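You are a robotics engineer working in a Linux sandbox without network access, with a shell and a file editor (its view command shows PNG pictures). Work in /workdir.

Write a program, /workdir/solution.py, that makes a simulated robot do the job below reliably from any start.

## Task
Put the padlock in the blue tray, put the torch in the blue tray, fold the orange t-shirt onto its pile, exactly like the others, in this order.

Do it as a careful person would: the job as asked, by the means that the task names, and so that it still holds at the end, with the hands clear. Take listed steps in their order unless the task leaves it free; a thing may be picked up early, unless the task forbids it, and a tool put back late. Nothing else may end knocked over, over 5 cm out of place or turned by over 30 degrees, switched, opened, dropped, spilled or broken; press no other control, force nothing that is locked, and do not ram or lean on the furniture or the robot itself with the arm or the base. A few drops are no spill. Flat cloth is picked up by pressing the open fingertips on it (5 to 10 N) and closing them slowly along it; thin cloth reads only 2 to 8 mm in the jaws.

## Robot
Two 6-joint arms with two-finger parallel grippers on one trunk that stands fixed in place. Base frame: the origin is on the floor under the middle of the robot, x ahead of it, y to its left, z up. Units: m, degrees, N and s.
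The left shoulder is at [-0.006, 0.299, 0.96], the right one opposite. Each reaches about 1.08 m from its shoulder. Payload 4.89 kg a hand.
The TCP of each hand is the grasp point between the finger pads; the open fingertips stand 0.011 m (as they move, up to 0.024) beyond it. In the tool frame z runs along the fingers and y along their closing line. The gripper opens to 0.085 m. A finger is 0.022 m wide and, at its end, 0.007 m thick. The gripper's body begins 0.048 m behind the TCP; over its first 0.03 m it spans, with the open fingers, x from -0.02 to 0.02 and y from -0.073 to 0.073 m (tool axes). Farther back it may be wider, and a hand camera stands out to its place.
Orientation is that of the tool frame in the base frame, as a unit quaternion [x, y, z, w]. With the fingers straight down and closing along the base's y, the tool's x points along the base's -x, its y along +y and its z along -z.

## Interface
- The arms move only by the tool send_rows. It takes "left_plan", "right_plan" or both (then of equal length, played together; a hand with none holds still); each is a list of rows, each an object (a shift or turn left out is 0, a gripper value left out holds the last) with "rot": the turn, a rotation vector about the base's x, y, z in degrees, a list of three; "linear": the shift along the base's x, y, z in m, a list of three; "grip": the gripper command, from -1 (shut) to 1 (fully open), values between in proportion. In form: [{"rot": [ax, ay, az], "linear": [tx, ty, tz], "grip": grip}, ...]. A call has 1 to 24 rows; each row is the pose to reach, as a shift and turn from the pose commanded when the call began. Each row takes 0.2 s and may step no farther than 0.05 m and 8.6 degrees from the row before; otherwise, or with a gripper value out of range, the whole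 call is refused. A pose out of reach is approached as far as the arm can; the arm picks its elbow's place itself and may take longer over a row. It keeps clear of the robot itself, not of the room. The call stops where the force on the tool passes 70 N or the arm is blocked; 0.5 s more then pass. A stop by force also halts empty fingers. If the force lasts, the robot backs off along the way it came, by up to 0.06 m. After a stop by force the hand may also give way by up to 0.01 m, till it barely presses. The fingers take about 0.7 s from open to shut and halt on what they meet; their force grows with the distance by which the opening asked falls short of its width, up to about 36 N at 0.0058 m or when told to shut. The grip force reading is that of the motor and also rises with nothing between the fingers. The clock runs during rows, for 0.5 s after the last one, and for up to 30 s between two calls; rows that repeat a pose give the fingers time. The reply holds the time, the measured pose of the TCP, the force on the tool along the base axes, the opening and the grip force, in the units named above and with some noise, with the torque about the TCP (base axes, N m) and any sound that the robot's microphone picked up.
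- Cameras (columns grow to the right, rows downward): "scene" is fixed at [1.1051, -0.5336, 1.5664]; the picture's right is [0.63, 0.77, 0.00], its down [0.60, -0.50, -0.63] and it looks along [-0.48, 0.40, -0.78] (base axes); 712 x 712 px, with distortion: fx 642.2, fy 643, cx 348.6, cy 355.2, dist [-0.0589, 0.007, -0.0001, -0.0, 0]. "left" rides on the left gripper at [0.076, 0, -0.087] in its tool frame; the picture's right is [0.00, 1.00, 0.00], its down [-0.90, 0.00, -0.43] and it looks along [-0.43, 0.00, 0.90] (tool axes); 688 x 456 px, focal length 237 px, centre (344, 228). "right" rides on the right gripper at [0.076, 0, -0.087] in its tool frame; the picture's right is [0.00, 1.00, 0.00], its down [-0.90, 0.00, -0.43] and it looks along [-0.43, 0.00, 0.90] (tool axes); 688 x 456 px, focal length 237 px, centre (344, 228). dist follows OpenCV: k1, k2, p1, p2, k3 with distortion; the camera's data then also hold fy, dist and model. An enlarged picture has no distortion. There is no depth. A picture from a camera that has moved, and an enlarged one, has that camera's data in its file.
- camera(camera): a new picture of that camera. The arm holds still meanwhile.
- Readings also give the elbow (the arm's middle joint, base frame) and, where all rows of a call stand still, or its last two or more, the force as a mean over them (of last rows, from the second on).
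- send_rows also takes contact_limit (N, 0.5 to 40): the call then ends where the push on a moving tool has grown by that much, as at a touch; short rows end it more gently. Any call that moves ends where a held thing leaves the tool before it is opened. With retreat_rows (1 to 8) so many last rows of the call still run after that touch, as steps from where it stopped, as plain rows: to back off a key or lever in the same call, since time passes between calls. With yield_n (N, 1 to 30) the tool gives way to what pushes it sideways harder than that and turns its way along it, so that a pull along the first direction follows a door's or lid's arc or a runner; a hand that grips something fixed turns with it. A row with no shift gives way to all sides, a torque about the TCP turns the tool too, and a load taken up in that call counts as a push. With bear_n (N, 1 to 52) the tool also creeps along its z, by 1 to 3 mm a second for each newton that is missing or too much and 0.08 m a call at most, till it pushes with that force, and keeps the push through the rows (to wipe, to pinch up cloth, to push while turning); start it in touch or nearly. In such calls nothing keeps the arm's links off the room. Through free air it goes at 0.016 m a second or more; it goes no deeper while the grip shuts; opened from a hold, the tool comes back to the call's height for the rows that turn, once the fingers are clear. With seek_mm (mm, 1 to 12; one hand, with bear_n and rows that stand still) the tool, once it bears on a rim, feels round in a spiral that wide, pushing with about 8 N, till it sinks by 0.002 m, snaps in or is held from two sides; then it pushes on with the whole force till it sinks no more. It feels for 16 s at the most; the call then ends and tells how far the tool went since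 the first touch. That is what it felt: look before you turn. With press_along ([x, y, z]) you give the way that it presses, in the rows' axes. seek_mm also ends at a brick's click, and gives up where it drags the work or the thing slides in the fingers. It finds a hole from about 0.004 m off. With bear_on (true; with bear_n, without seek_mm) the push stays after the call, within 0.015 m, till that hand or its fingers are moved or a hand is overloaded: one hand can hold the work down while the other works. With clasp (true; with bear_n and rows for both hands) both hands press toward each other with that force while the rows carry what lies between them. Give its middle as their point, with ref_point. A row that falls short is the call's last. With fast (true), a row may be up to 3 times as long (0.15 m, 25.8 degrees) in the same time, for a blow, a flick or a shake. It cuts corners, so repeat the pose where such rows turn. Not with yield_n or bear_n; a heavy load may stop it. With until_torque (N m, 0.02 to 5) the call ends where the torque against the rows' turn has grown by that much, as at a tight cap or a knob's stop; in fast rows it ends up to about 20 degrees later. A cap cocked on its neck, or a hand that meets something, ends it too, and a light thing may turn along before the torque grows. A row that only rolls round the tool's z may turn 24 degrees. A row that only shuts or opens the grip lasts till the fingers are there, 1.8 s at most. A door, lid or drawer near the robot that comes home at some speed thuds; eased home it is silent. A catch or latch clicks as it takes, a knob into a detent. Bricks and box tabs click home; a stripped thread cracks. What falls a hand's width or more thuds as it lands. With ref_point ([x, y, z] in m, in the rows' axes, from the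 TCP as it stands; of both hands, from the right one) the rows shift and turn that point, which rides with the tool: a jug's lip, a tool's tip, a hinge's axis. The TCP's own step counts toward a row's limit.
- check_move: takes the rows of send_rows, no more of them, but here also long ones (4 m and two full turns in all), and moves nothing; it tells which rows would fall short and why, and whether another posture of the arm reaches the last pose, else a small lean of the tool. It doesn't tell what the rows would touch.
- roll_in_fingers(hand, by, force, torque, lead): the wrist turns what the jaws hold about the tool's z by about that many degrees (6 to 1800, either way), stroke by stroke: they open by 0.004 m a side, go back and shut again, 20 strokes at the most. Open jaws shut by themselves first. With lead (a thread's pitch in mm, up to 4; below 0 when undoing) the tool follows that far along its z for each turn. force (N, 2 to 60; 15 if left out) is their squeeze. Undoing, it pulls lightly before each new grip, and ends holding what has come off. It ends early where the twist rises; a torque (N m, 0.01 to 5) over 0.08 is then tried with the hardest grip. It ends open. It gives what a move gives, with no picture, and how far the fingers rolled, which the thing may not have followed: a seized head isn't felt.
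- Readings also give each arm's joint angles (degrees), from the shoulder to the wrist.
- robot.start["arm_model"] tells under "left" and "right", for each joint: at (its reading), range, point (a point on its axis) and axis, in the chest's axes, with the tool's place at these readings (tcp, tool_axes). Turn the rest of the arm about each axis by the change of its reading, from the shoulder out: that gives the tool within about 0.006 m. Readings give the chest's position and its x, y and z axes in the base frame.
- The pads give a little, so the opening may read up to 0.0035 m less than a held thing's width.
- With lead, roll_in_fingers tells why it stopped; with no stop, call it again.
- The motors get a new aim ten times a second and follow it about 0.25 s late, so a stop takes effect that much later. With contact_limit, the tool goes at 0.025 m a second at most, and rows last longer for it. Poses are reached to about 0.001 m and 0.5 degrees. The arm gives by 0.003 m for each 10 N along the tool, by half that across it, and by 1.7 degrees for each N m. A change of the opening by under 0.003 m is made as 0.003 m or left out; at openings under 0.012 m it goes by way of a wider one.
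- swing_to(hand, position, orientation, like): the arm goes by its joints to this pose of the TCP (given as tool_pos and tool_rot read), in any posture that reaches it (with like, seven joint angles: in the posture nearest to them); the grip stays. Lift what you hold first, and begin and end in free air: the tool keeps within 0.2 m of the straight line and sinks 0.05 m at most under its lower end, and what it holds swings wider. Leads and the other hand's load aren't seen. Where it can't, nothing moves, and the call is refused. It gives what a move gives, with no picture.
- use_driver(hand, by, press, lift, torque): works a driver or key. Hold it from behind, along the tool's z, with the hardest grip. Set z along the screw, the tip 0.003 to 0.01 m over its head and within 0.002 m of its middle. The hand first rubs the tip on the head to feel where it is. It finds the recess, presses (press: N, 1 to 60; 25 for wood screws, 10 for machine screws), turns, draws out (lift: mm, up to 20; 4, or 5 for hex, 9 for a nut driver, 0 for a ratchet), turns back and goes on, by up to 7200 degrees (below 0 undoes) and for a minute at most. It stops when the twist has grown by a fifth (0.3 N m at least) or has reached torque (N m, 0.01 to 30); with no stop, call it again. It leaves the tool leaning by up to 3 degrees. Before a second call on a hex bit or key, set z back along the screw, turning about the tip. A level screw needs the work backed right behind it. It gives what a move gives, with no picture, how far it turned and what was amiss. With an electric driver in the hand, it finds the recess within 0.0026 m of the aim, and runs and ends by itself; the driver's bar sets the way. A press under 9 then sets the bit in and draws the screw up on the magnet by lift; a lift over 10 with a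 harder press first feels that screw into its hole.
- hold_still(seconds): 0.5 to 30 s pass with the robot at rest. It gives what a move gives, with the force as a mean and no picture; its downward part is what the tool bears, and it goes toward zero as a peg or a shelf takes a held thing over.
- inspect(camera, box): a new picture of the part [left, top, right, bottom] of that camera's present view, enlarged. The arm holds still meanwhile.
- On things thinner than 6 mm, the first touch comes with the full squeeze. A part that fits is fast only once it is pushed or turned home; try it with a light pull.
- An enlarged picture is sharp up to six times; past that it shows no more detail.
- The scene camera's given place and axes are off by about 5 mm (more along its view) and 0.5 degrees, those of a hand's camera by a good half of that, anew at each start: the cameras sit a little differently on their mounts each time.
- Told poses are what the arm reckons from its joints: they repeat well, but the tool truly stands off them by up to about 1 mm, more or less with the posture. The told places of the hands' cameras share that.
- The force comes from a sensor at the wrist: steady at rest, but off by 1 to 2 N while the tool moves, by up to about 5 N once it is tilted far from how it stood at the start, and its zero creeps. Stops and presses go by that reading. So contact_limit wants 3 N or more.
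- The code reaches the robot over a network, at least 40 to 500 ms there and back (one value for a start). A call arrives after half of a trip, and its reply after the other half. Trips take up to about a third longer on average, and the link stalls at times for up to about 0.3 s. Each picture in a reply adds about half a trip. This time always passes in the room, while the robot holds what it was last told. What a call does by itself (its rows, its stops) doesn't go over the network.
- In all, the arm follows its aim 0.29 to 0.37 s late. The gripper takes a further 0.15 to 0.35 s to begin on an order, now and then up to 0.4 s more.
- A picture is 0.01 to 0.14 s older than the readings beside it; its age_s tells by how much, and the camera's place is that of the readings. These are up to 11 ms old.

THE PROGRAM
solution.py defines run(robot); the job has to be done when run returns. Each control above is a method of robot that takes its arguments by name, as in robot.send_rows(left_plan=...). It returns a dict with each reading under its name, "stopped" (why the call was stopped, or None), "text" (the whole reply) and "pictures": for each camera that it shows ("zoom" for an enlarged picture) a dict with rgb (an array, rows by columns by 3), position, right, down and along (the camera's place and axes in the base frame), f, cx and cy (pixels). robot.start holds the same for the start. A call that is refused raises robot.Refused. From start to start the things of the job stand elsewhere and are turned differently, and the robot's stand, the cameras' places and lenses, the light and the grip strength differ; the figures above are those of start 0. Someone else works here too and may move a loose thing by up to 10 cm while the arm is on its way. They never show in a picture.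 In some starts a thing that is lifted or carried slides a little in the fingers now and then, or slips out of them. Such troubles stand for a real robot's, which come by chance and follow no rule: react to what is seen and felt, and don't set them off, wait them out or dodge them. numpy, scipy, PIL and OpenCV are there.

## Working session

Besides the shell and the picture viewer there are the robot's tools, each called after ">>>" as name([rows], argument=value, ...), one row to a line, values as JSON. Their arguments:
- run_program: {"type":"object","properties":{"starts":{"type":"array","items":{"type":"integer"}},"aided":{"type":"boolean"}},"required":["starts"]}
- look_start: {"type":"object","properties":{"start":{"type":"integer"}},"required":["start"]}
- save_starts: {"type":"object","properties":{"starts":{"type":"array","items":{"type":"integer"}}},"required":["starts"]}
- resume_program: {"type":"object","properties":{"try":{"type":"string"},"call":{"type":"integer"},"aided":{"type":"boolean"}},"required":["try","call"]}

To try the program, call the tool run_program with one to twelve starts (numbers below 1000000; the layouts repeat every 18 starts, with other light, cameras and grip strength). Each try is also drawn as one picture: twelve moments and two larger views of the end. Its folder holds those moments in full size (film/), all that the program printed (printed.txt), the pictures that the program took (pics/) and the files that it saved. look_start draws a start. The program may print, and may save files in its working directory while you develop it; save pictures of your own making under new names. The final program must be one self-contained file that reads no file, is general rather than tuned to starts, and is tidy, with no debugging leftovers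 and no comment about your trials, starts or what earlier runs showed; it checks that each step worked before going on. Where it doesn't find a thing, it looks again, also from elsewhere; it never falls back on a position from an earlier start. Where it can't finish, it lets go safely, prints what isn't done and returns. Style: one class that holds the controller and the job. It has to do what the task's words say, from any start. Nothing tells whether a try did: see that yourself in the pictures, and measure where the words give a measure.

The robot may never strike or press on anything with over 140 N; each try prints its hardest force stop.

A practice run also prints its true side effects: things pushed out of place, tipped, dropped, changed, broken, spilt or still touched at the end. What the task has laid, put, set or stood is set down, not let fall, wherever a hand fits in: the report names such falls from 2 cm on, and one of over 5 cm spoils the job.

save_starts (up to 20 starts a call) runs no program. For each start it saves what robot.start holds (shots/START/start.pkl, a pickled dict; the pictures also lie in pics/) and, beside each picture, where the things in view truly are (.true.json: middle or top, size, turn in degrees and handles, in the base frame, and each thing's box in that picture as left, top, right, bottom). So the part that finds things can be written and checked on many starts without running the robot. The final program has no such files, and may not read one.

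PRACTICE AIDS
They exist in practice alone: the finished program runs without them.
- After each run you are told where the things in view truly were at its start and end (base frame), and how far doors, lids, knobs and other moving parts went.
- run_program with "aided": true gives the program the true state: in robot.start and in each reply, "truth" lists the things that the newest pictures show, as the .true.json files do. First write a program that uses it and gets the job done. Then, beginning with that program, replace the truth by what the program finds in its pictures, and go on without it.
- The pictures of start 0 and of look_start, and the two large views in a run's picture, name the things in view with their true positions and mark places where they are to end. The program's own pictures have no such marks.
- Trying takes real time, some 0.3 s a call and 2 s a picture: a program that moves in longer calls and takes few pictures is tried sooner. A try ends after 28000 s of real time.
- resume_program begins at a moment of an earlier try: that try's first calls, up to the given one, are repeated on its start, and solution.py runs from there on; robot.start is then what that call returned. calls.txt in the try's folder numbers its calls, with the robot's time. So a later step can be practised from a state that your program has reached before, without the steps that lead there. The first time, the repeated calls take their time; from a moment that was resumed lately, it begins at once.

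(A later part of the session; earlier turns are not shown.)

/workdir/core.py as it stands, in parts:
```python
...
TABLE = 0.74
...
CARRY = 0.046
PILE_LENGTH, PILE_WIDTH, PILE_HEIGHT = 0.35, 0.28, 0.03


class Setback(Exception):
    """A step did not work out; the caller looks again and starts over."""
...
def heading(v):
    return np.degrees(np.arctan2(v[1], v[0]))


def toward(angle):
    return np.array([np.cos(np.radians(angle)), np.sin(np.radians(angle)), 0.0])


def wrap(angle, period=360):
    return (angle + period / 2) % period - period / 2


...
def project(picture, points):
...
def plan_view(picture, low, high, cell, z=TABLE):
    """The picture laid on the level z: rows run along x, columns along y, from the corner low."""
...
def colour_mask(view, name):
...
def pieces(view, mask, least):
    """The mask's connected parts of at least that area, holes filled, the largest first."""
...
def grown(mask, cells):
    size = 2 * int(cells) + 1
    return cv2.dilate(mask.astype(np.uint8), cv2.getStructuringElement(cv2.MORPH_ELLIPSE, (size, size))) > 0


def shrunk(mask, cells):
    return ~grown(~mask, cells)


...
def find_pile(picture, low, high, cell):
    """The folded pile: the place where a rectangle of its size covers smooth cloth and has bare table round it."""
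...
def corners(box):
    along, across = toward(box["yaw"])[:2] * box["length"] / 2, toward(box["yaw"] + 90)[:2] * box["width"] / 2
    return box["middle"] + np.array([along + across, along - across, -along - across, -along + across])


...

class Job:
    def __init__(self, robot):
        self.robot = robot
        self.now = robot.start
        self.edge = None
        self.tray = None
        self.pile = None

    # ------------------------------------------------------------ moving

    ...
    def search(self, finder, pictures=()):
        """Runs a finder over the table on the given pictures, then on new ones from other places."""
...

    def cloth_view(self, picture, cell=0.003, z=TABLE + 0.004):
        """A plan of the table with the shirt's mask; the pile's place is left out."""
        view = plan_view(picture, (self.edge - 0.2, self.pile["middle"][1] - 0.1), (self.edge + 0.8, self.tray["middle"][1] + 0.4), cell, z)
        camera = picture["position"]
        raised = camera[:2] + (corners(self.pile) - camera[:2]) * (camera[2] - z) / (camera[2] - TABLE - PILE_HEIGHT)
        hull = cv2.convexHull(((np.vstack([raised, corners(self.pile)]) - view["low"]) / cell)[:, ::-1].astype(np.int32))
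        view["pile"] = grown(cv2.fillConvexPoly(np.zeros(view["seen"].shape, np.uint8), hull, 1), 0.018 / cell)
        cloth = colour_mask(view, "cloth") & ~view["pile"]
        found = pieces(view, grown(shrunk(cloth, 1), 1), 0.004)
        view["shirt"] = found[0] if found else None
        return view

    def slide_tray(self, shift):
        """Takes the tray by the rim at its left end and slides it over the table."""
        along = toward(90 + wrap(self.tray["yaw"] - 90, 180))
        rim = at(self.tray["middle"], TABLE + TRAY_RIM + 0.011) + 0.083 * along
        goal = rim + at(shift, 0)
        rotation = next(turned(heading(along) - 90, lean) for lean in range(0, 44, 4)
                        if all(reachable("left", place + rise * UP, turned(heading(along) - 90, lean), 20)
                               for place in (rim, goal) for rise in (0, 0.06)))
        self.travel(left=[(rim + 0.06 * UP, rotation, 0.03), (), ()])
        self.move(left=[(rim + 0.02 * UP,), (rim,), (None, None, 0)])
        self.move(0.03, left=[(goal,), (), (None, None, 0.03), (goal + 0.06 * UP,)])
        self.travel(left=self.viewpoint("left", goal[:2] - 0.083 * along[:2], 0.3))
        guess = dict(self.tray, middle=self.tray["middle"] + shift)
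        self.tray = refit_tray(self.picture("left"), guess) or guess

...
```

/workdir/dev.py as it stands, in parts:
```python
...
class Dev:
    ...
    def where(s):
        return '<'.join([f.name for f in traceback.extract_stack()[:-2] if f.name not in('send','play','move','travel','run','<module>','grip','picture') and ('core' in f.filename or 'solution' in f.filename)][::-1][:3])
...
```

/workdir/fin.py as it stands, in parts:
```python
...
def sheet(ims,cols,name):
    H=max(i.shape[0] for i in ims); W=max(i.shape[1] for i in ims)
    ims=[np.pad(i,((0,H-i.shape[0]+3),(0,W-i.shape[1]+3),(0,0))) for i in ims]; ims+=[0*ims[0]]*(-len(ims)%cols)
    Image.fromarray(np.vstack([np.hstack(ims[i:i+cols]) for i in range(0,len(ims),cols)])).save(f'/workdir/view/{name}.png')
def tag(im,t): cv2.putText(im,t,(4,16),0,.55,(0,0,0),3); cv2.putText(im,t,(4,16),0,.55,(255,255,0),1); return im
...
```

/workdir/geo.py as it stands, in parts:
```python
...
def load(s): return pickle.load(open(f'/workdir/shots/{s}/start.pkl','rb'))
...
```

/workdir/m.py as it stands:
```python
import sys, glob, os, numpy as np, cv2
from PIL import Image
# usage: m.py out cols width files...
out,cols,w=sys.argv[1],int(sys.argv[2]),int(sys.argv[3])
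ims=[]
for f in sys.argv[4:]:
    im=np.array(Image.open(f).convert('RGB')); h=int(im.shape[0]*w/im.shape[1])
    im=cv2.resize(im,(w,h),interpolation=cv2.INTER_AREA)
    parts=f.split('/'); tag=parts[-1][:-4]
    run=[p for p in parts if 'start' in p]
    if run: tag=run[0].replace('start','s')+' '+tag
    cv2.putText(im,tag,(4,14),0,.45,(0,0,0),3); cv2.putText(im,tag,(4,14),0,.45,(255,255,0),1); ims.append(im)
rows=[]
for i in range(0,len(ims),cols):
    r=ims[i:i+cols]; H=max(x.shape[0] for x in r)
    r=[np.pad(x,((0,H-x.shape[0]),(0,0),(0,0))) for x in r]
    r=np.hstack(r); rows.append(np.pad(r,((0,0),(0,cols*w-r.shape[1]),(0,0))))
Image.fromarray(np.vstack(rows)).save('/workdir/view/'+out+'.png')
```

View /workdir/view/a.png

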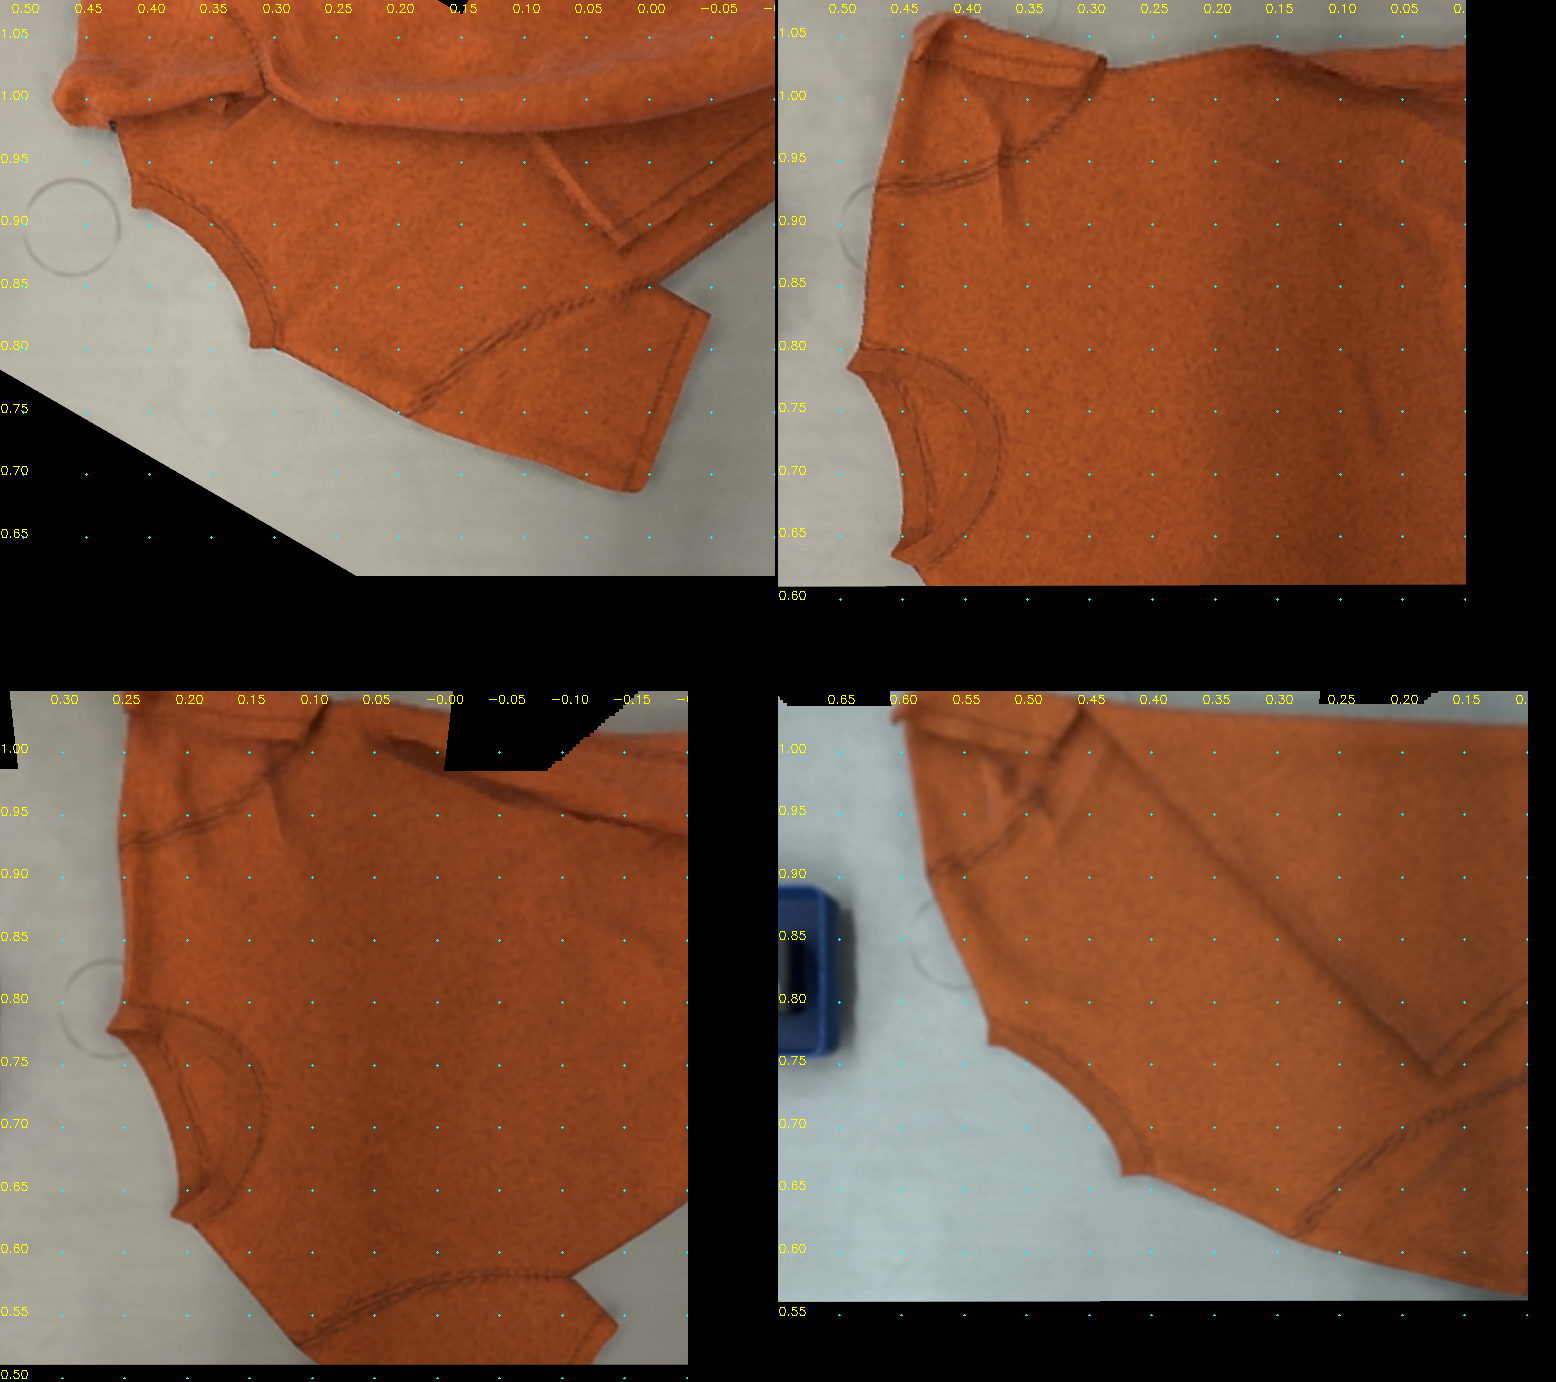

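```bash
cd /workdir && python3 m.py a 3 520 $(ls runs/007_start10/pics/*scene.png | tail -1) runs/007_start10/film/11* $(ls runs/007_start49/pics/*scene.png | tail -1) runs/007_start49/film/11* $(ls runs/007_start59/pics/*scene.png | tail -1) $(ls runs/007_start14/pics/*scene.png | tail -1); for s in 1 10 14 20 22 27 35 49 52 59 62; do echo $s; grep 'pic.*take_lowest' runs/007_start$s/log.txt | cut -c38-; done
```

```text
1
 [[0.626, -0.239, 0.742], [0.732, -0.28, 0.785], [0.666, -0.046, 0.741], [0.583, -0.064, 0.741]] [0.772, 0.053, 0.742] 0.23
h [[0.743, 0.059, 0.748], [0.655, -0.148, 0.742], [0.704, 0.155, 0.741], [0.652, 0.291, 1.049]] [0.657, 0.34, 1.011] 0.27
 [[0.693, -0.309, 0.808], [0.703, -0.3, 1.217], [0.728, -0.172, 0.741], [0.531, 0.081, 0.741]] [0.762, 0.076, 0.742] 0.24
10
 [[0.564, -0.18, 0.742], [0.685, -0.234, 0.782], [0.623, -0.004, 0.741], [0.562, -0.016, 0.741]] [0.694, 0.111, 0.75] 0.21
h [[0.657, 0.077, 0.748], [0.435, 0.111, 0.667], [0.657, 0.257, 0.793], [0.747, 0.325, 0.93]] [0.705, 0.333, 1.152] 0.23
 [[0.664, -0.28, 0.865], [0.66, -0.256, 1.141], [0.666, 0.078, 0.791], [0.654, 0.128, 0.741]] [0.565, 0.138, 0.761] 0.25
14
 [[0.774, -0.298, 0.742], [0.908, -0.337, 0.788], [0.815, -0.197, 0.743], [0.675, -0.097, 0.741]] [0.859, -0.033, 0.747] 0.23
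h [[0.755, 0.208, 0.742], [0.833, -0.043, 0.742], [0.817, 0.314, 0.741], [0.802, 0.371, 1.07]] [0.8, 0.443, 1.013] 0.23
 [[0.89, -0.413, 0.86], [0.884, -0.354, 1.23], [0.877, -0.225, 0.741], [0.751, 0.092, 0.746]] [0.772, -0.068, 0.743] 0.21
20
 [[0.645, -0.289, 0.742], [0.741, -0.312, 0.798], [0.668, -0.143, 0.741], [0.558, -0.104, 0.741]] [0.763, 0.01, 0.742] 0.25
h [[0.706, 0.064, 0.745], [0.735, -0.182, 0.742], [0.714, 0.105, 0.762], [0.801, 0.198, 1.067]] [0.812, 0.215, 1.013] 0.22
 [[0.681, -0.384, 0.98], [0.697, -0.373, 1.219], [0.661, -0.215, 0.742], [0.671, 0.015, 0.745]] [0.728, -0.007, 0.747] 0.21
22
 [[0.663, -0.385, 0.742], [0.783, -0.371, 0.781], [0.735, -0.183, 0.741], [0.631, -0.22, 0.741]] [0.782, -0.054, 0.742] 0.23
h [[0.804, -0.042, 0.742], [0.712, -0.105, 0.742], [1.083, 0.154, 0.777], [1.029, 0.155, 0.919]] [1.042, 0.157, 1.157] 0.2
 [[0.705, -0.373, 0.901], [0.772, -0.379, 1.216], [0.786, -0.278, 0.741], [0.723, -0.076, 0.741]] [0.754, -0.06, 0.747] 0.17
27
 [[0.767, -0.183, 0.754], [0.845, -0.29, 0.812], [0.793, -0.087, 0.741], [0.594, -0.045, 0.741]] [0.705, 0.01, 0.754] 0.23
h [[0.768, 0.239, 0.745], [0.678, -0.012, 0.742], [0.758, 0.149, 0.741], [0.762, 0.409, 1.185]] [0.736, 0.423, 0.881] 0.23
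 [[0.746, -0.309, 0.837], [0.78, -0.307, 1.176], [0.8, -0.191, 0.741], [0.793, 0.178, 0.759]] [0.674, 0.079, 0.76] 0.21
35
 [[0.774, -0.228, 0.781], [0.91, -0.243, 0.791], [0.819, -0.045, 0.741], [0.656, -0.086, 0.741]] [0.683, 0.005, 0.758] 0.24
h [[0.765, 0.303, 0.746], [0.745, 0.053, 0.742], [0.706, 0.295, 0.741], [0.733, 0.517, 1.119]] [0.729, 0.543, 0.956] 0.23
 [[0.96, -0.237, 0.815], [0.934, -0.24, 1.208], [0.837, -0.046, 0.77], [0.711, -0.051, 0.741]] [0.707, 0.05, 0.742] 0.2
49
 [[0.567, -0.378, 0.742], [0.697, -0.419, 0.777], [0.674, -0.163, 0.741], [0.497, -0.21, 0.741]] [0.529, -0.105, 0.751] 0.21
h [[0.607, -0.139, 0.742], [0.685, -0.143, 0.742], [0.878, 0.161, 0.904], [0.834, 0.175, 0.886]] [0.786, 0.149, 1.182] 0.19
 [[0.656, -0.406, 1.241], [0.603, -0.449, 0.843], [0.658, -0.051, 0.741], [0.663, -0.296, 0.741]] [0.547, -0.047, 0.742] 0.18
52
 [[0.858, -0.251, 0.781], [0.969, -0.302, 0.814], [0.901, -0.105, 0.741], [0.683, -0.146, 0.741]] [0.734, -0.018, 0.756] 0.24
h [[0.75, 0.123, 0.742], [0.804, 0.092, 0.742], [0.807, 0.427, 0.879], [0.775, 0.397, 0.929]] [0.802, 0.446, 1.19] 0.19
 [[1.017, -0.303, 0.946], [0.98, -0.308, 1.225], [0.858, -0.134, 0.777], [0.926, -0.062, 0.756]] [0.707, -0.079, 0.758] 0.2
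59
 [[0.651, -0.197, 0.745], [0.678, -0.288, 0.784], [0.632, -0.076, 0.742], [0.563, -0.098, 0.741]] [0.628, 0.036, 0.742] 0.21
h [[0.625, 0.032, 0.741], [0.686, -0.107, 0.741], [0.615, 0.273, 0.88], [0.608, 0.229, 1.005]] [0.642, 0.266, 1.152] 0.2
 [[0.67, -0.323, 0.942], [0.667, -0.326, 1.096], [0.65, -0.115, 0.743], [0.635, -0.048, 0.743]] [0.681, 0.024, 0.742] 0.15
62
 [[0.675, -0.295, 0.742], [0.672, -0.361, 0.788], [0.635, -0.2, 0.741], [0.52, -0.199, 0.741]] [0.678, -0.048, 0.742] 0.22
h [[0.691, -0.139, 0.747], [0.571, -0.177, 0.751], [0.777, 0.036, 0.79], [0.868, 0.166, 0.908]] [0.838, 0.136, 1.136] 0.21
 [[0.693, -0.468, 0.77], [0.658, -0.394, 1.241], [0.713, -0.288, 0.741], [0.506, -0.074, 0.741]] [0.645, 0.009, 0.742] 0.23
```

View /workdir/view/a.png

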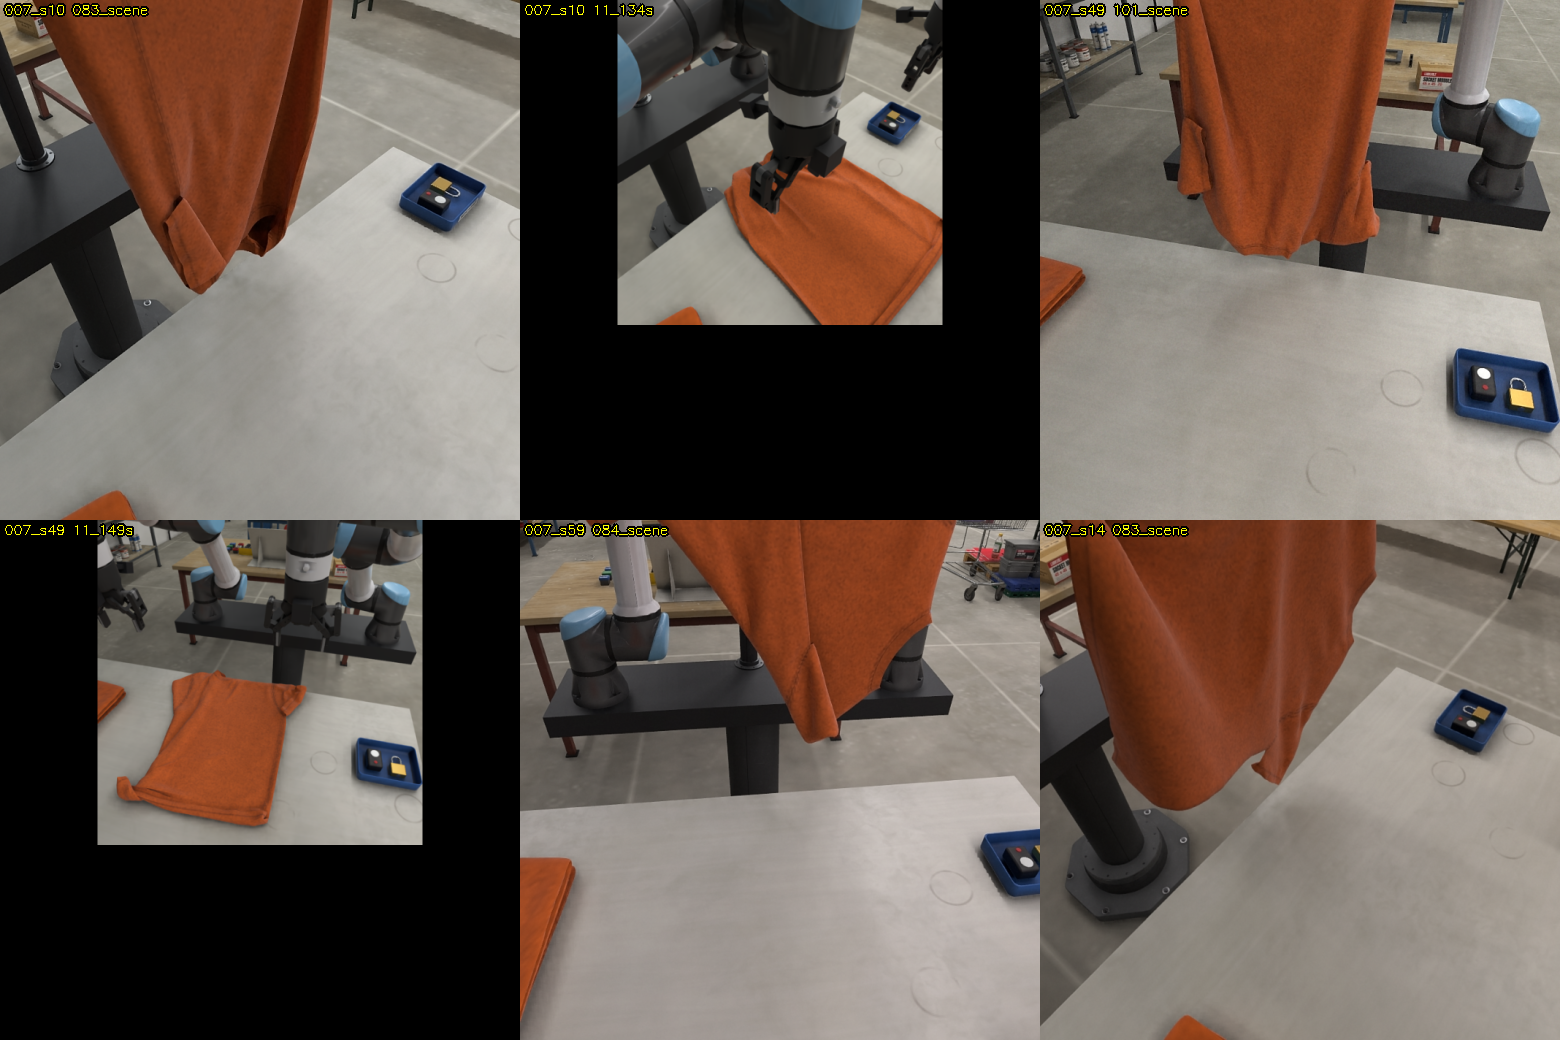

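```bash
cd /workdir && cat > /tmp/d.py <<'E'
import sys; sys.path.insert(0,'/workdir')
from fin import *
for s in range(18):
    T={}
    for c in ['scene','left','right']:
        for th in json.load(open(f'shots/{s}/pics/000_{c}.true.json'))['things']: T[th['name']]=th
    if s==0: print(json.dumps({k:v for k,v in T.items() if 'shirt' in k or 'pile' in k}))
    p=[v for k,v in T.items() if 'pile' in k or 'folded' in k]
    tr=[v for k,v in T.items() if 'tray' in k][0]; sh=T['orange t-shirt']
    print(s,'tray',tr['centre'][:2],'shirt',sh['centre'][:2],sh.get('yaw'),sh['size'],[(q.get('centre'),q.get('size'),q.get('yaw')) for q in p])
E
python3 /tmp/d.py; cat runs/007_start14/pics/051_right.json | head -30; cat geo.py
```

```text
{"orange t-shirt": {"name": "orange t-shirt", "centre": [0.901, -0.423, 0.781], "corners": [[1.036, -0.464, 0.742], [0.952, -0.314, 0.751], [0.779, -0.343, 0.752], [0.856, -0.527, 0.769]], "top_z": 0.881, "own_corners": [[0.783, -0.343, 0.742], [0.907, -0.405, 0.741], [0.797, -0.472, 0.743], [0.857, -0.328, 0.741]], "lies_open": 0.13, "neck": [1.033, -0.471, 0.749], "box": [278, 288, 381, 391]}}
{"position": [0.6902, -0.0343, 1.2395], "right": [0.004, 1.0, -0.0018], "down": [0.8251, -0.0023, 0.5651], "along": [0.5651, -0.0037, -0.8251], "f": 237.2, "cx": 344.0, "cy": 228.0, "age_s": 0.045}import pickle, json, numpy as np, cv2
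from PIL import Image
def load(s): return pickle.load(open(f'/workdir/shots/{s}/start.pkl','rb'))
def loadpic(path):
    p=json.load(open(path[:-4]+'.json')); p['rgb']=np.array(Image.open(path).convert('RGB')); return p
def project(p,P):
    P=np.asarray(P,float)-np.array(p['position'])
    z=P@np.array(p['along']); zz=np.maximum(z,1e-3); x=P@np.array(p['right'])/zz; y=P@np.array(p['down'])/zz
    if 'dist' in p:
        k1,k2,p1,p2,k3=p['dist']; r2=np.minimum(x*x+y*y,3); g=1+k1*r2+k2*r2**2+k3*r2**3
        x,y=x*g+2*p1*x*y+p2*(r2+2*x*x),y*g+p1*(r2+2*y*y)+2*p2*x*y
    u=p['cx']+p['f']*x; v=p['cy']+p.get('fy',p['f'])*y
    u=np.where(z>1e-3,u,-1e4); 
    return np.stack([u,v],-1)
def ortho(p,x0,x1,y0,y1,res,z=0.74):
    xs=np.arange(x1,x0,-res); ys=np.arange(y1,y0,-res)
    X,Y=np.meshgrid(xs,ys,indexing='ij')
    uv=project(p,np.stack([X,Y,np.full_like(X,z)],-1)).astype(np.float32)
    return cv2.remap(p['rgb'],uv[...,0]-.5,uv[...,1]-.5,cv2.INTER_LINEAR)
def grid(im,x0,x1,y0,y1,res,step=0.1):
    im=im.copy()
    for x in np.arange(np.ceil(x0/step)*step,x1,step):
        r=int(round((x1-x)/res)); im[min(r,im.shape[0]-1),::4]=(0,255,255); cv2.putText(im,f'{x:.1f}',(2,r),0,.4,(255,255,0),1)
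    for y in np.arange(np.ceil(y0/step)*step,y1,step):
        c=int(round((y1-y)/res)); im[::4,min(c,im.shape[1]-1)]=(0,255,255); cv2.putText(im,f'{y:.1f}',(c,12),0,.4,(255,255,0),1)
    return imTraceback (most recent call last):
  File "/tmp/d.py", line 10, in <module>
    print(s,'tray',tr['centre'][:2],'shirt',sh['centre'][:2],sh.get('yaw'),sh['size'],[(q.get('centre'),q.get('size'),q.get('yaw')) for q in p])
                   ~~^^^^^^^^^^
KeyError: 'centre'
```

```bash
cd /workdir && cat > /tmp/d.py <<'E'
import sys; sys.path.insert(0,'/workdir')
from fin import *
ims=[]
for s in range(18):
    T={}
    for c in ['scene','left','right']:
        for th in json.load(open(f'shots/{s}/pics/000_{c}.true.json'))['things']: T[th['name']]=th
    if s==0: print(list(T), json.dumps([v for k,v in T.items() if 'tray' in k]))
    tr=[v for k,v in T.items() if 'tray' in k][0]; sh=T['orange t-shirt']
    oc=np.array(sh['own_corners'])[:,:2]-sh['centre'][:2]; nk=np.array(sh['neck'][:2])-sh['centre'][:2]; a=heading(nk)
    R=np.array([toward(a)[:2],toward(a+90)[:2]])
    print(s,'tray',tr.get('top',tr.get('middle')),'shirt',sh['centre'][:2],round(a),(oc@R.T).round(2).tolist())
for s in (1,10,14,20,22,27,35,49,52,59,62,0):
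    f=f'runs/007_start{s}/pics/003_right.png'; p=lp(f); pile=find_pile(p,(0.4,-1.25),(1.25,0.2),0.005); m=pile['middle']
    print(s,pile)
    ims.append(tag(np.ascontiguousarray(plan_view(p,m-.25,m+.25,.0014,TABLE+.03)['rgb'][::-1,::-1]),str(s)))
sheet(ims,4,'a')
E
python3 /tmp/d.py
```

```text
['padlock', 'blue tray inside', 'torch', 'orange t-shirt'] [{"name": "blue tray inside", "top": [0.87, 0.0, 0.744], "size": [0.16, 0.12], "yaw": -90.0}]
0 tray [0.87, 0.0, 0.744] shirt [0.901, -0.423] -20 [[-0.14, 0.03], [-0.0, 0.02], [-0.08, -0.08], [-0.07, 0.07]]
1 tray [0.77, 0.3, 0.744] shirt [0.8, -0.106] -25 [[-0.14, 0.04], [-0.0, 0.02], [-0.08, -0.08], [-0.07, 0.08]]
2 tray [0.77, 0.2, 0.744] shirt [0.809, -0.181] -18 [[-0.14, 0.03], [-0.0, 0.02], [-0.08, -0.08], [-0.07, 0.07]]
3 tray [0.72, 0.25, 0.744] shirt [0.678, -0.18] -3 [[-0.14, 0.04], [-0.0, 0.02], [-0.08, -0.08], [-0.07, 0.07]]
4 tray [0.82, 0.15, 0.744] shirt [0.863, -0.338] -14 [[-0.14, 0.04], [-0.0, 0.02], [-0.08, -0.08], [-0.07, 0.07]]
5 tray [0.72, 0.25, 0.744] shirt [0.771, -0.252] 16 [[-0.14, 0.03], [-0.0, 0.02], [-0.08, -0.08], [-0.07, 0.07]]
6 tray [0.82, 0.15, 0.744] shirt [0.823, -0.354] -15 [[-0.14, 0.03], [-0.0, 0.02], [-0.08, -0.08], [-0.07, 0.07]]
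7 tray [0.77, 0.2, 0.744] shirt [0.807, -0.305] -15 [[-0.14, 0.04], [-0.0, 0.02], [-0.08, -0.08], [-0.07, 0.07]]
8 tray [0.72, 0.15, 0.744] shirt [0.686, -0.25] 3 [[-0.14, 0.03], [-0.0, 0.02], [-0.08, -0.08], [-0.07, 0.07]]
9 tray [0.82, 0.4, 0.744] shirt [0.876, -0.068] 17 [[-0.14, 0.03], [-0.0, 0.02], [-0.08, -0.08], [-0.07, 0.07]]
10 tray [0.65, 0.294, 0.744] shirt [0.771, -0.096] -24 [[-0.14, 0.04], [-0.0, 0.02], [-0.08, -0.08], [-0.07, 0.07]]
11 tray [0.82, 0.35, 0.744] shirt [0.884, -0.112] -26 [[-0.14, 0.03], [-0.0, 0.02], [-0.08, -0.08], [-0.07, 0.07]]
12 tray [0.72, 0.45, 0.744] shirt [0.695, 0.035] -22 [[-0.14, 0.04], [-0.0, 0.02], [-0.08, -0.08], [-0.07, 0.08]]
13 tray [0.72, 0.15, 0.744] shirt [0.791, -0.339] -19 [[-0.14, 0.04], [-0.0, 0.02], [-0.08, -0.08], [-0.07, 0.07]]
14 tray [0.87, 0.4, 0.744] shirt [0.916, -0.107] -23 [[-0.14, 0.04], [-0.0, 0.02], [-0.08, -0.08], [-0.07, 0.07]]
15 tray [0.87, 0.4, 0.744] shirt [0.923, -0.108] -8 [[-0.14, 0.04], [-0.0, 0.02], [-0.08, -0.08], [-0.07, 0.07]]
16 tray [0.87, 0.5, 0.744] shirt [0.881, 0.082] 13 [[-0.14, 0.04], [-0.0, 0.02], [-0.08, -0.08], [-0.07, 0.07]]
17 tray [0.82, 0.5, 0.744] shirt [0.901, 0.072] -19 [[-0.14, 0.04], [-0.0, 0.02], [-0.08, -0.08], [-0.07, 0.07]]
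1 {'middle': array([ 0.76 , -0.565]), 'yaw': 20.0, 'length': 0.35, 'width': 0.28}
10 {'middle': array([ 0.775, -0.465]), 'yaw': -10.0, 'length': 0.35, 'width': 0.28}
14 {'middle': array([ 0.95, -0.4 ]), 'yaw': 5.0, 'length': 0.35, 'width': 0.28}
20 {'middle': array([ 0.755, -0.74 ]), 'yaw': 15.0, 'length': 0.35, 'width': 0.28}
22 {'middle': array([ 0.885, -0.715]), 'yaw': 20.0, 'length': 0.35, 'width': 0.28}
27 {'middle': array([ 0.82 , -0.385]), 'yaw': 15.0, 'length': 0.35, 'width': 0.28}
35 {'middle': array([ 0.86 , -0.305]), 'yaw': 5.0, 'length': 0.35, 'width': 0.28}
49 {'middle': array([ 0.78, -0.68]), 'yaw': -5.0, 'length': 0.35, 'width': 0.28}
52 {'middle': array([ 0.915, -0.39 ]), 'yaw': -5.0, 'length': 0.35, 'width': 0.28}
59 {'middle': array([ 0.785, -0.53 ]), 'yaw': -5.0, 'length': 0.35, 'width': 0.28}
62 {'middle': array([ 0.675, -0.675]), 'yaw': -5.0, 'length': 0.35, 'width': 0.28}
0 {'middle': array([ 0.835, -0.91 ]), 'yaw': 10.0, 'length': 0.35, 'width': 0.28}
```

View /workdir/view/a.png

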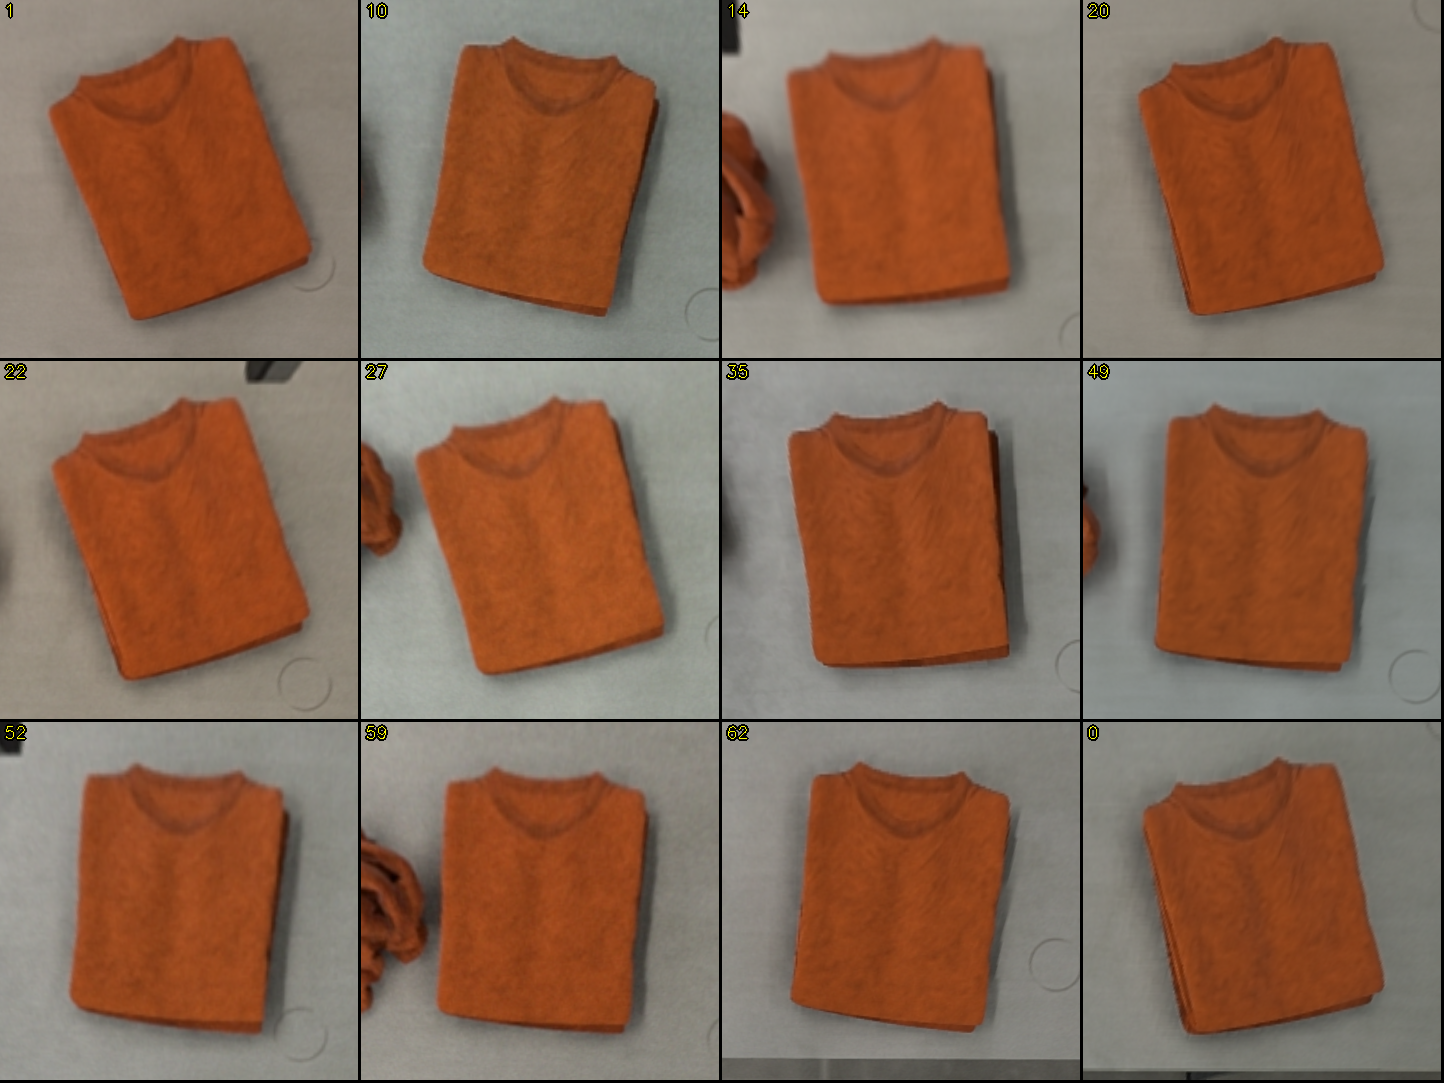

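```bash
cd /workdir && cp core.py core_007.py && cp solution.py exp007.py && python3 - <<'E'
s=open('core.py').read()
s=s.replace('''PILE_LENGTH, PILE_WIDTH, PILE_HEIGHT = 0.35, 0.28, 0.03
''','''PILE_LENGTH, PILE_WIDTH, PILE_HEIGHT = 0.35, 0.275, 0.03
SHIRT_LENGTH, SHIRT_WIDTH = 0.70, 0.47
HALF_NECK = np.array([(0, 0), (0.001, 0.02), (0.006, 0.042), (0.014, 0.06), (0.024, 0.075), (0.009, 0.089), (-0.016, 0.16)])
''')
new='''
def trace(line, spacing):
    """Evenly spaced points along a polyline."""
    lengths = np.concatenate([[0], np.cumsum(np.linalg.norm(np.diff(line, axis=0), axis=1))])
    steps = np.arange(spacing / 2, lengths[-1], spacing)
    return np.column_stack([np.interp(steps, lengths, line[:, axis]) for axis in (0, 1)])


def lookup(view, values, points):
    cells = np.rint((points - view["low"]) / view["cell"]).astype(int)
    return values[np.clip(cells[..., 0], 0, values.shape[0] - 1), np.clip(cells[..., 1], 0, values.shape[1] - 1)]


def placed(frame, along, across=0.0):
    """The point at these offsets from a frame's origin."""
    return frame["middle"] + along * toward(frame["yaw"])[:2] + across * toward(frame["yaw"] + 90)[:2]


def extreme(outline, direction):
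    return outline[np.argmax(outline @ np.asarray(direction, float)[:2])]


def find_neck(view, expected, spread=40):
    """Where the outline fits the back neckline with its two peaks: its middle, the heading it opens to, the misfit."""
    shape = trace(np.vstack([HALF_NECK[:0:-1] * (1, -1), HALF_NECK]), 0.007)
    tangents = np.gradient(shape, axis=0)
    normals = tangents[:, ::-1] * (1, -1) / np.linalg.norm(tangents, axis=1, keepdims=True)
    probes = np.stack([shape + 0.005 * normals, shape - 0.005 * normals])
    mask = view["shirt"]["mask"]
    distance = (ndimage.distance_transform_edt(~mask) - ndimage.distance_transform_edt(mask)) * view["cell"]
    distance[~view["known"]] = np.nan

    def best_of(anchors, yaws):
        axes = np.array([[toward(yaw)[:2], toward(yaw + 90)[:2]] for yaw in yaws])
        values = lookup(view, distance, anchors[:, None, None, None] + probes @ axes[:, None])
        misses = (np.abs(values[:, :, 0] - 0.006) + np.abs(values[:, :, 1] + 0.006)) / 2
        misfit = np.nan_to_num(np.minimum(misses, 0.01), nan=0.007).mean(axis=2)
        anchor, turn = np.unravel_index(np.argmin(misfit), misfit.shape)
        return dict(middle=anchors[anchor], yaw=float(yaws[turn]), misfit=float(misfit[anchor, turn]))

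    rough = best_of(view["shirt"]["outline"][::2], expected + np.arange(-spread, spread + 1, 4))
    shifts = np.mgrid[-3:4, -3:4].reshape(2, -1).T * 0.0015
    return best_of(rough["middle"] + shifts, rough["yaw"] + np.arange(-3, 4))


def collar_contrast(picture, neck, z):
    """How clearly the deep seam of the front collar shows below the neckline."""
    angles, radii = np.meshgrid(np.radians(np.arange(-75, 75, 1.0)), np.arange(0.062, 0.112, 0.0005), indexing="ij")
    points = placed(neck, 0.009 - (radii * np.cos(angles))[..., None], (1.03 * radii * np.sin(angles))[..., None])
    pixels = project(picture, np.dstack([points, np.full(radii.shape, z)])).astype(np.float32)
    shade = np.log(cv2.remap(picture["rgb"], pixels, None, cv2.INTER_LINEAR)[..., 0] + 10.0)
    dips = ndimage.gaussian_filter(shade, (5, 9)) - ndimage.gaussian_filter(shade, (5, 2.5))
    return float(np.percentile(dips[:, 15:-15].max(axis=1), 35))


def find_corners(view, leg=0.06):
    """The outline's sharp convex corners, each with the points that follow it along either side."""
    outline = view["shirt"]["outline"]
    ring = trace(ndimage.gaussian_filter1d(np.vstack([outline, outline[:1]]), 1.5, axis=0, mode="wrap"), 0.003)
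    reach = int(leg / 0.003)
    arriving, leaving = ring - np.roll(ring, reach, 0), np.roll(ring, -reach, 0) - ring
    turn = wrap(heading(leaving.T) - heading(arriving.T))
    turn *= np.sign(turn.sum())
    sharpest = (turn == ndimage.maximum_filter1d(turn, 2 * reach, mode="wrap")) & (turn > 50)
    return [dict(tip=ring[index], turn=turn[index], sides=(np.roll(ring, -index, 0), np.roll(ring, -index - 1, 0)[::-1]))
            for index in np.flatnonzero(sharpest & lookup(view, view["known"], ring))]


def find_hem_corner(view, other):
    """The corner that a straight edge of the hem's length joins to the other corner, or None."""
    found = []
    for corner in find_corners(view):
        line = other[:2] - corner["tip"]
        for side in corner["sides"]:
            leg = side[:60] - corner["tip"]
            swerve = abs(wrap(heading(leg[-1]) - heading(line)))
            bend = np.abs(leg @ toward(heading(leg[-1]) + 90)[:2]).max()
            if 0.33 < np.linalg.norm(line) < 0.5 and 60 < corner["turn"] < 125 and swerve < 20 and bend < 0.02:
                found.append((swerve + abs(corner["turn"] - 90) / 2, len(found), corner["tip"]))
    return min(found)[2] if found else None


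class Job:'''
s=s.replace('\nclass Job:',new,1)
a=s.index('    def cloth_view'); b=s.index('    def slide_tray')
s=s[:a]+'''    def cloth_view(self, *pictures, z=TABLE + 0.005):
        """A plan of the table with the shirt's outline; the pile's place is left out."""
        low, high = (self.edge - 0.1, self.low - 0.3), (self.edge + 0.7, self.high + 0.2)
        view, nearest = None, None
        for picture in pictures:
            part, camera = plan_view(picture, low, high, 0.0025, z), picture["position"]
            raised = camera[:2] + (corners(self.pile) - camera[:2]) * (camera[2] - z) / (camera[2] - TABLE - PILE_HEIGHT)
            hull = cv2.convexHull(((np.vstack([raised, corners(self.pile)]) - low) / 0.0025)[:, ::-1].astype(np.int32))
            part["seen"] &= ~grown(cv2.fillConvexPoly(np.zeros(part["seen"].shape, np.uint8), hull, 1), 7)
            distance = np.where(part["seen"], np.hypot(part["x"] - camera[0], part["y"] - camera[1]), np.inf)
            if view is None:
                view, nearest = part, distance
            else:
                view["rgb"][distance < nearest] = part["rgb"][distance < nearest]
                view["seen"] |= part["seen"]
        view["seen"] &= view["x"] > self.edge
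        view["known"] = shrunk(view["seen"], 4)
        found = pieces(view, grown(shrunk(colour_mask(view, "cloth"), 1), 1), 0.004)
        if not found:
            raise Setback("the shirt is not to be seen")
        view["shirt"] = found[0]
        return view

'''+s[b:]
open('core.py','w').write(s)
E
cat > tv.py <<'E'
from fin import *
def job(run,s):
    x=Job.__new__(Job); L=open(f'/workdir/runs/{run}_start{s}/log.txt').read()
    m=re.search(r'yc (\S+) edge (\S+) (\S+) (\S+)',L); x.centre,x.edge,x.low,x.high=map(float,m.groups())
    x.pile=find_pile(lp(f'/workdir/runs/{run}_start{s}/pics/003_right.png'),(0.4,-1.25),(1.25,0.2),0.005)
    return x,L
def px(v,p): return tuple(int(round(a)) for a in (np.array(v['rgb'].shape[:2])-1-(np.array(p[:2])-v['low'])/v['cell'])[::-1])
def show(v):
    im=v['rgb'].copy(); im[~v['seen']]//=3; return np.ascontiguousarray(im[::-1,::-1])
def neck_draw(im,v,n):
    for a,b in np.vstack([HALF_NECK,HALF_NECK*(1,-1)]): cv2.circle(im,px(v,placed(n,a,b)),2,(0,255,255),-1)
if __name__=='__main__':
    ims=[]
    for s in (1,10,14,20,22,27,35,49,52,59,62):
        x,L=job('007',s); d=f'runs/007_start{s}/pics/'
        names=re.findall(r'pic (\S+) cloth',L)
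        p=lp(d+names[0]); v=x.cloth_view(p); im=show(v)
        r=[l for l in L.split('\n') if 'haul_pair' in l][1]; r=np.array(eval(re.search(r'\| r (\[.*?\])',r).group(1)))
        for c in find_corners(v): cv2.circle(im,px(v,c['tip']),3,(0,255,0),-1)
        h=find_hem_corner(v,r)
        if h is not None: cv2.circle(im,px(v,h),8,(255,255,0),2)
        n=find_neck(v,120,60); neck_draw(im,v,n)
        ims.append(tag(im,f"{s} {n['misfit']*1000:.1f} c{collar_contrast(p,n,.745)*100:.1f}"))
        ps=[lp(d+n) for n in names[-2:]]; v=x.cloth_view(*ps); im=show(v); n=find_neck(v,100,50); neck_draw(im,v,n)
        ims.append(tag(im,f"{s} {n['misfit']*1000:.1f} c{collar_contrast(ps[0],n,.745)*100:.1f}"))
    sheet([i[20:,20:-60] for i in ims] if 0 else ims,4,'a')
E
time python3 tv.py
```

```text
real	0m5.520s
user	0m5.217s
sys	0m0.362s
```

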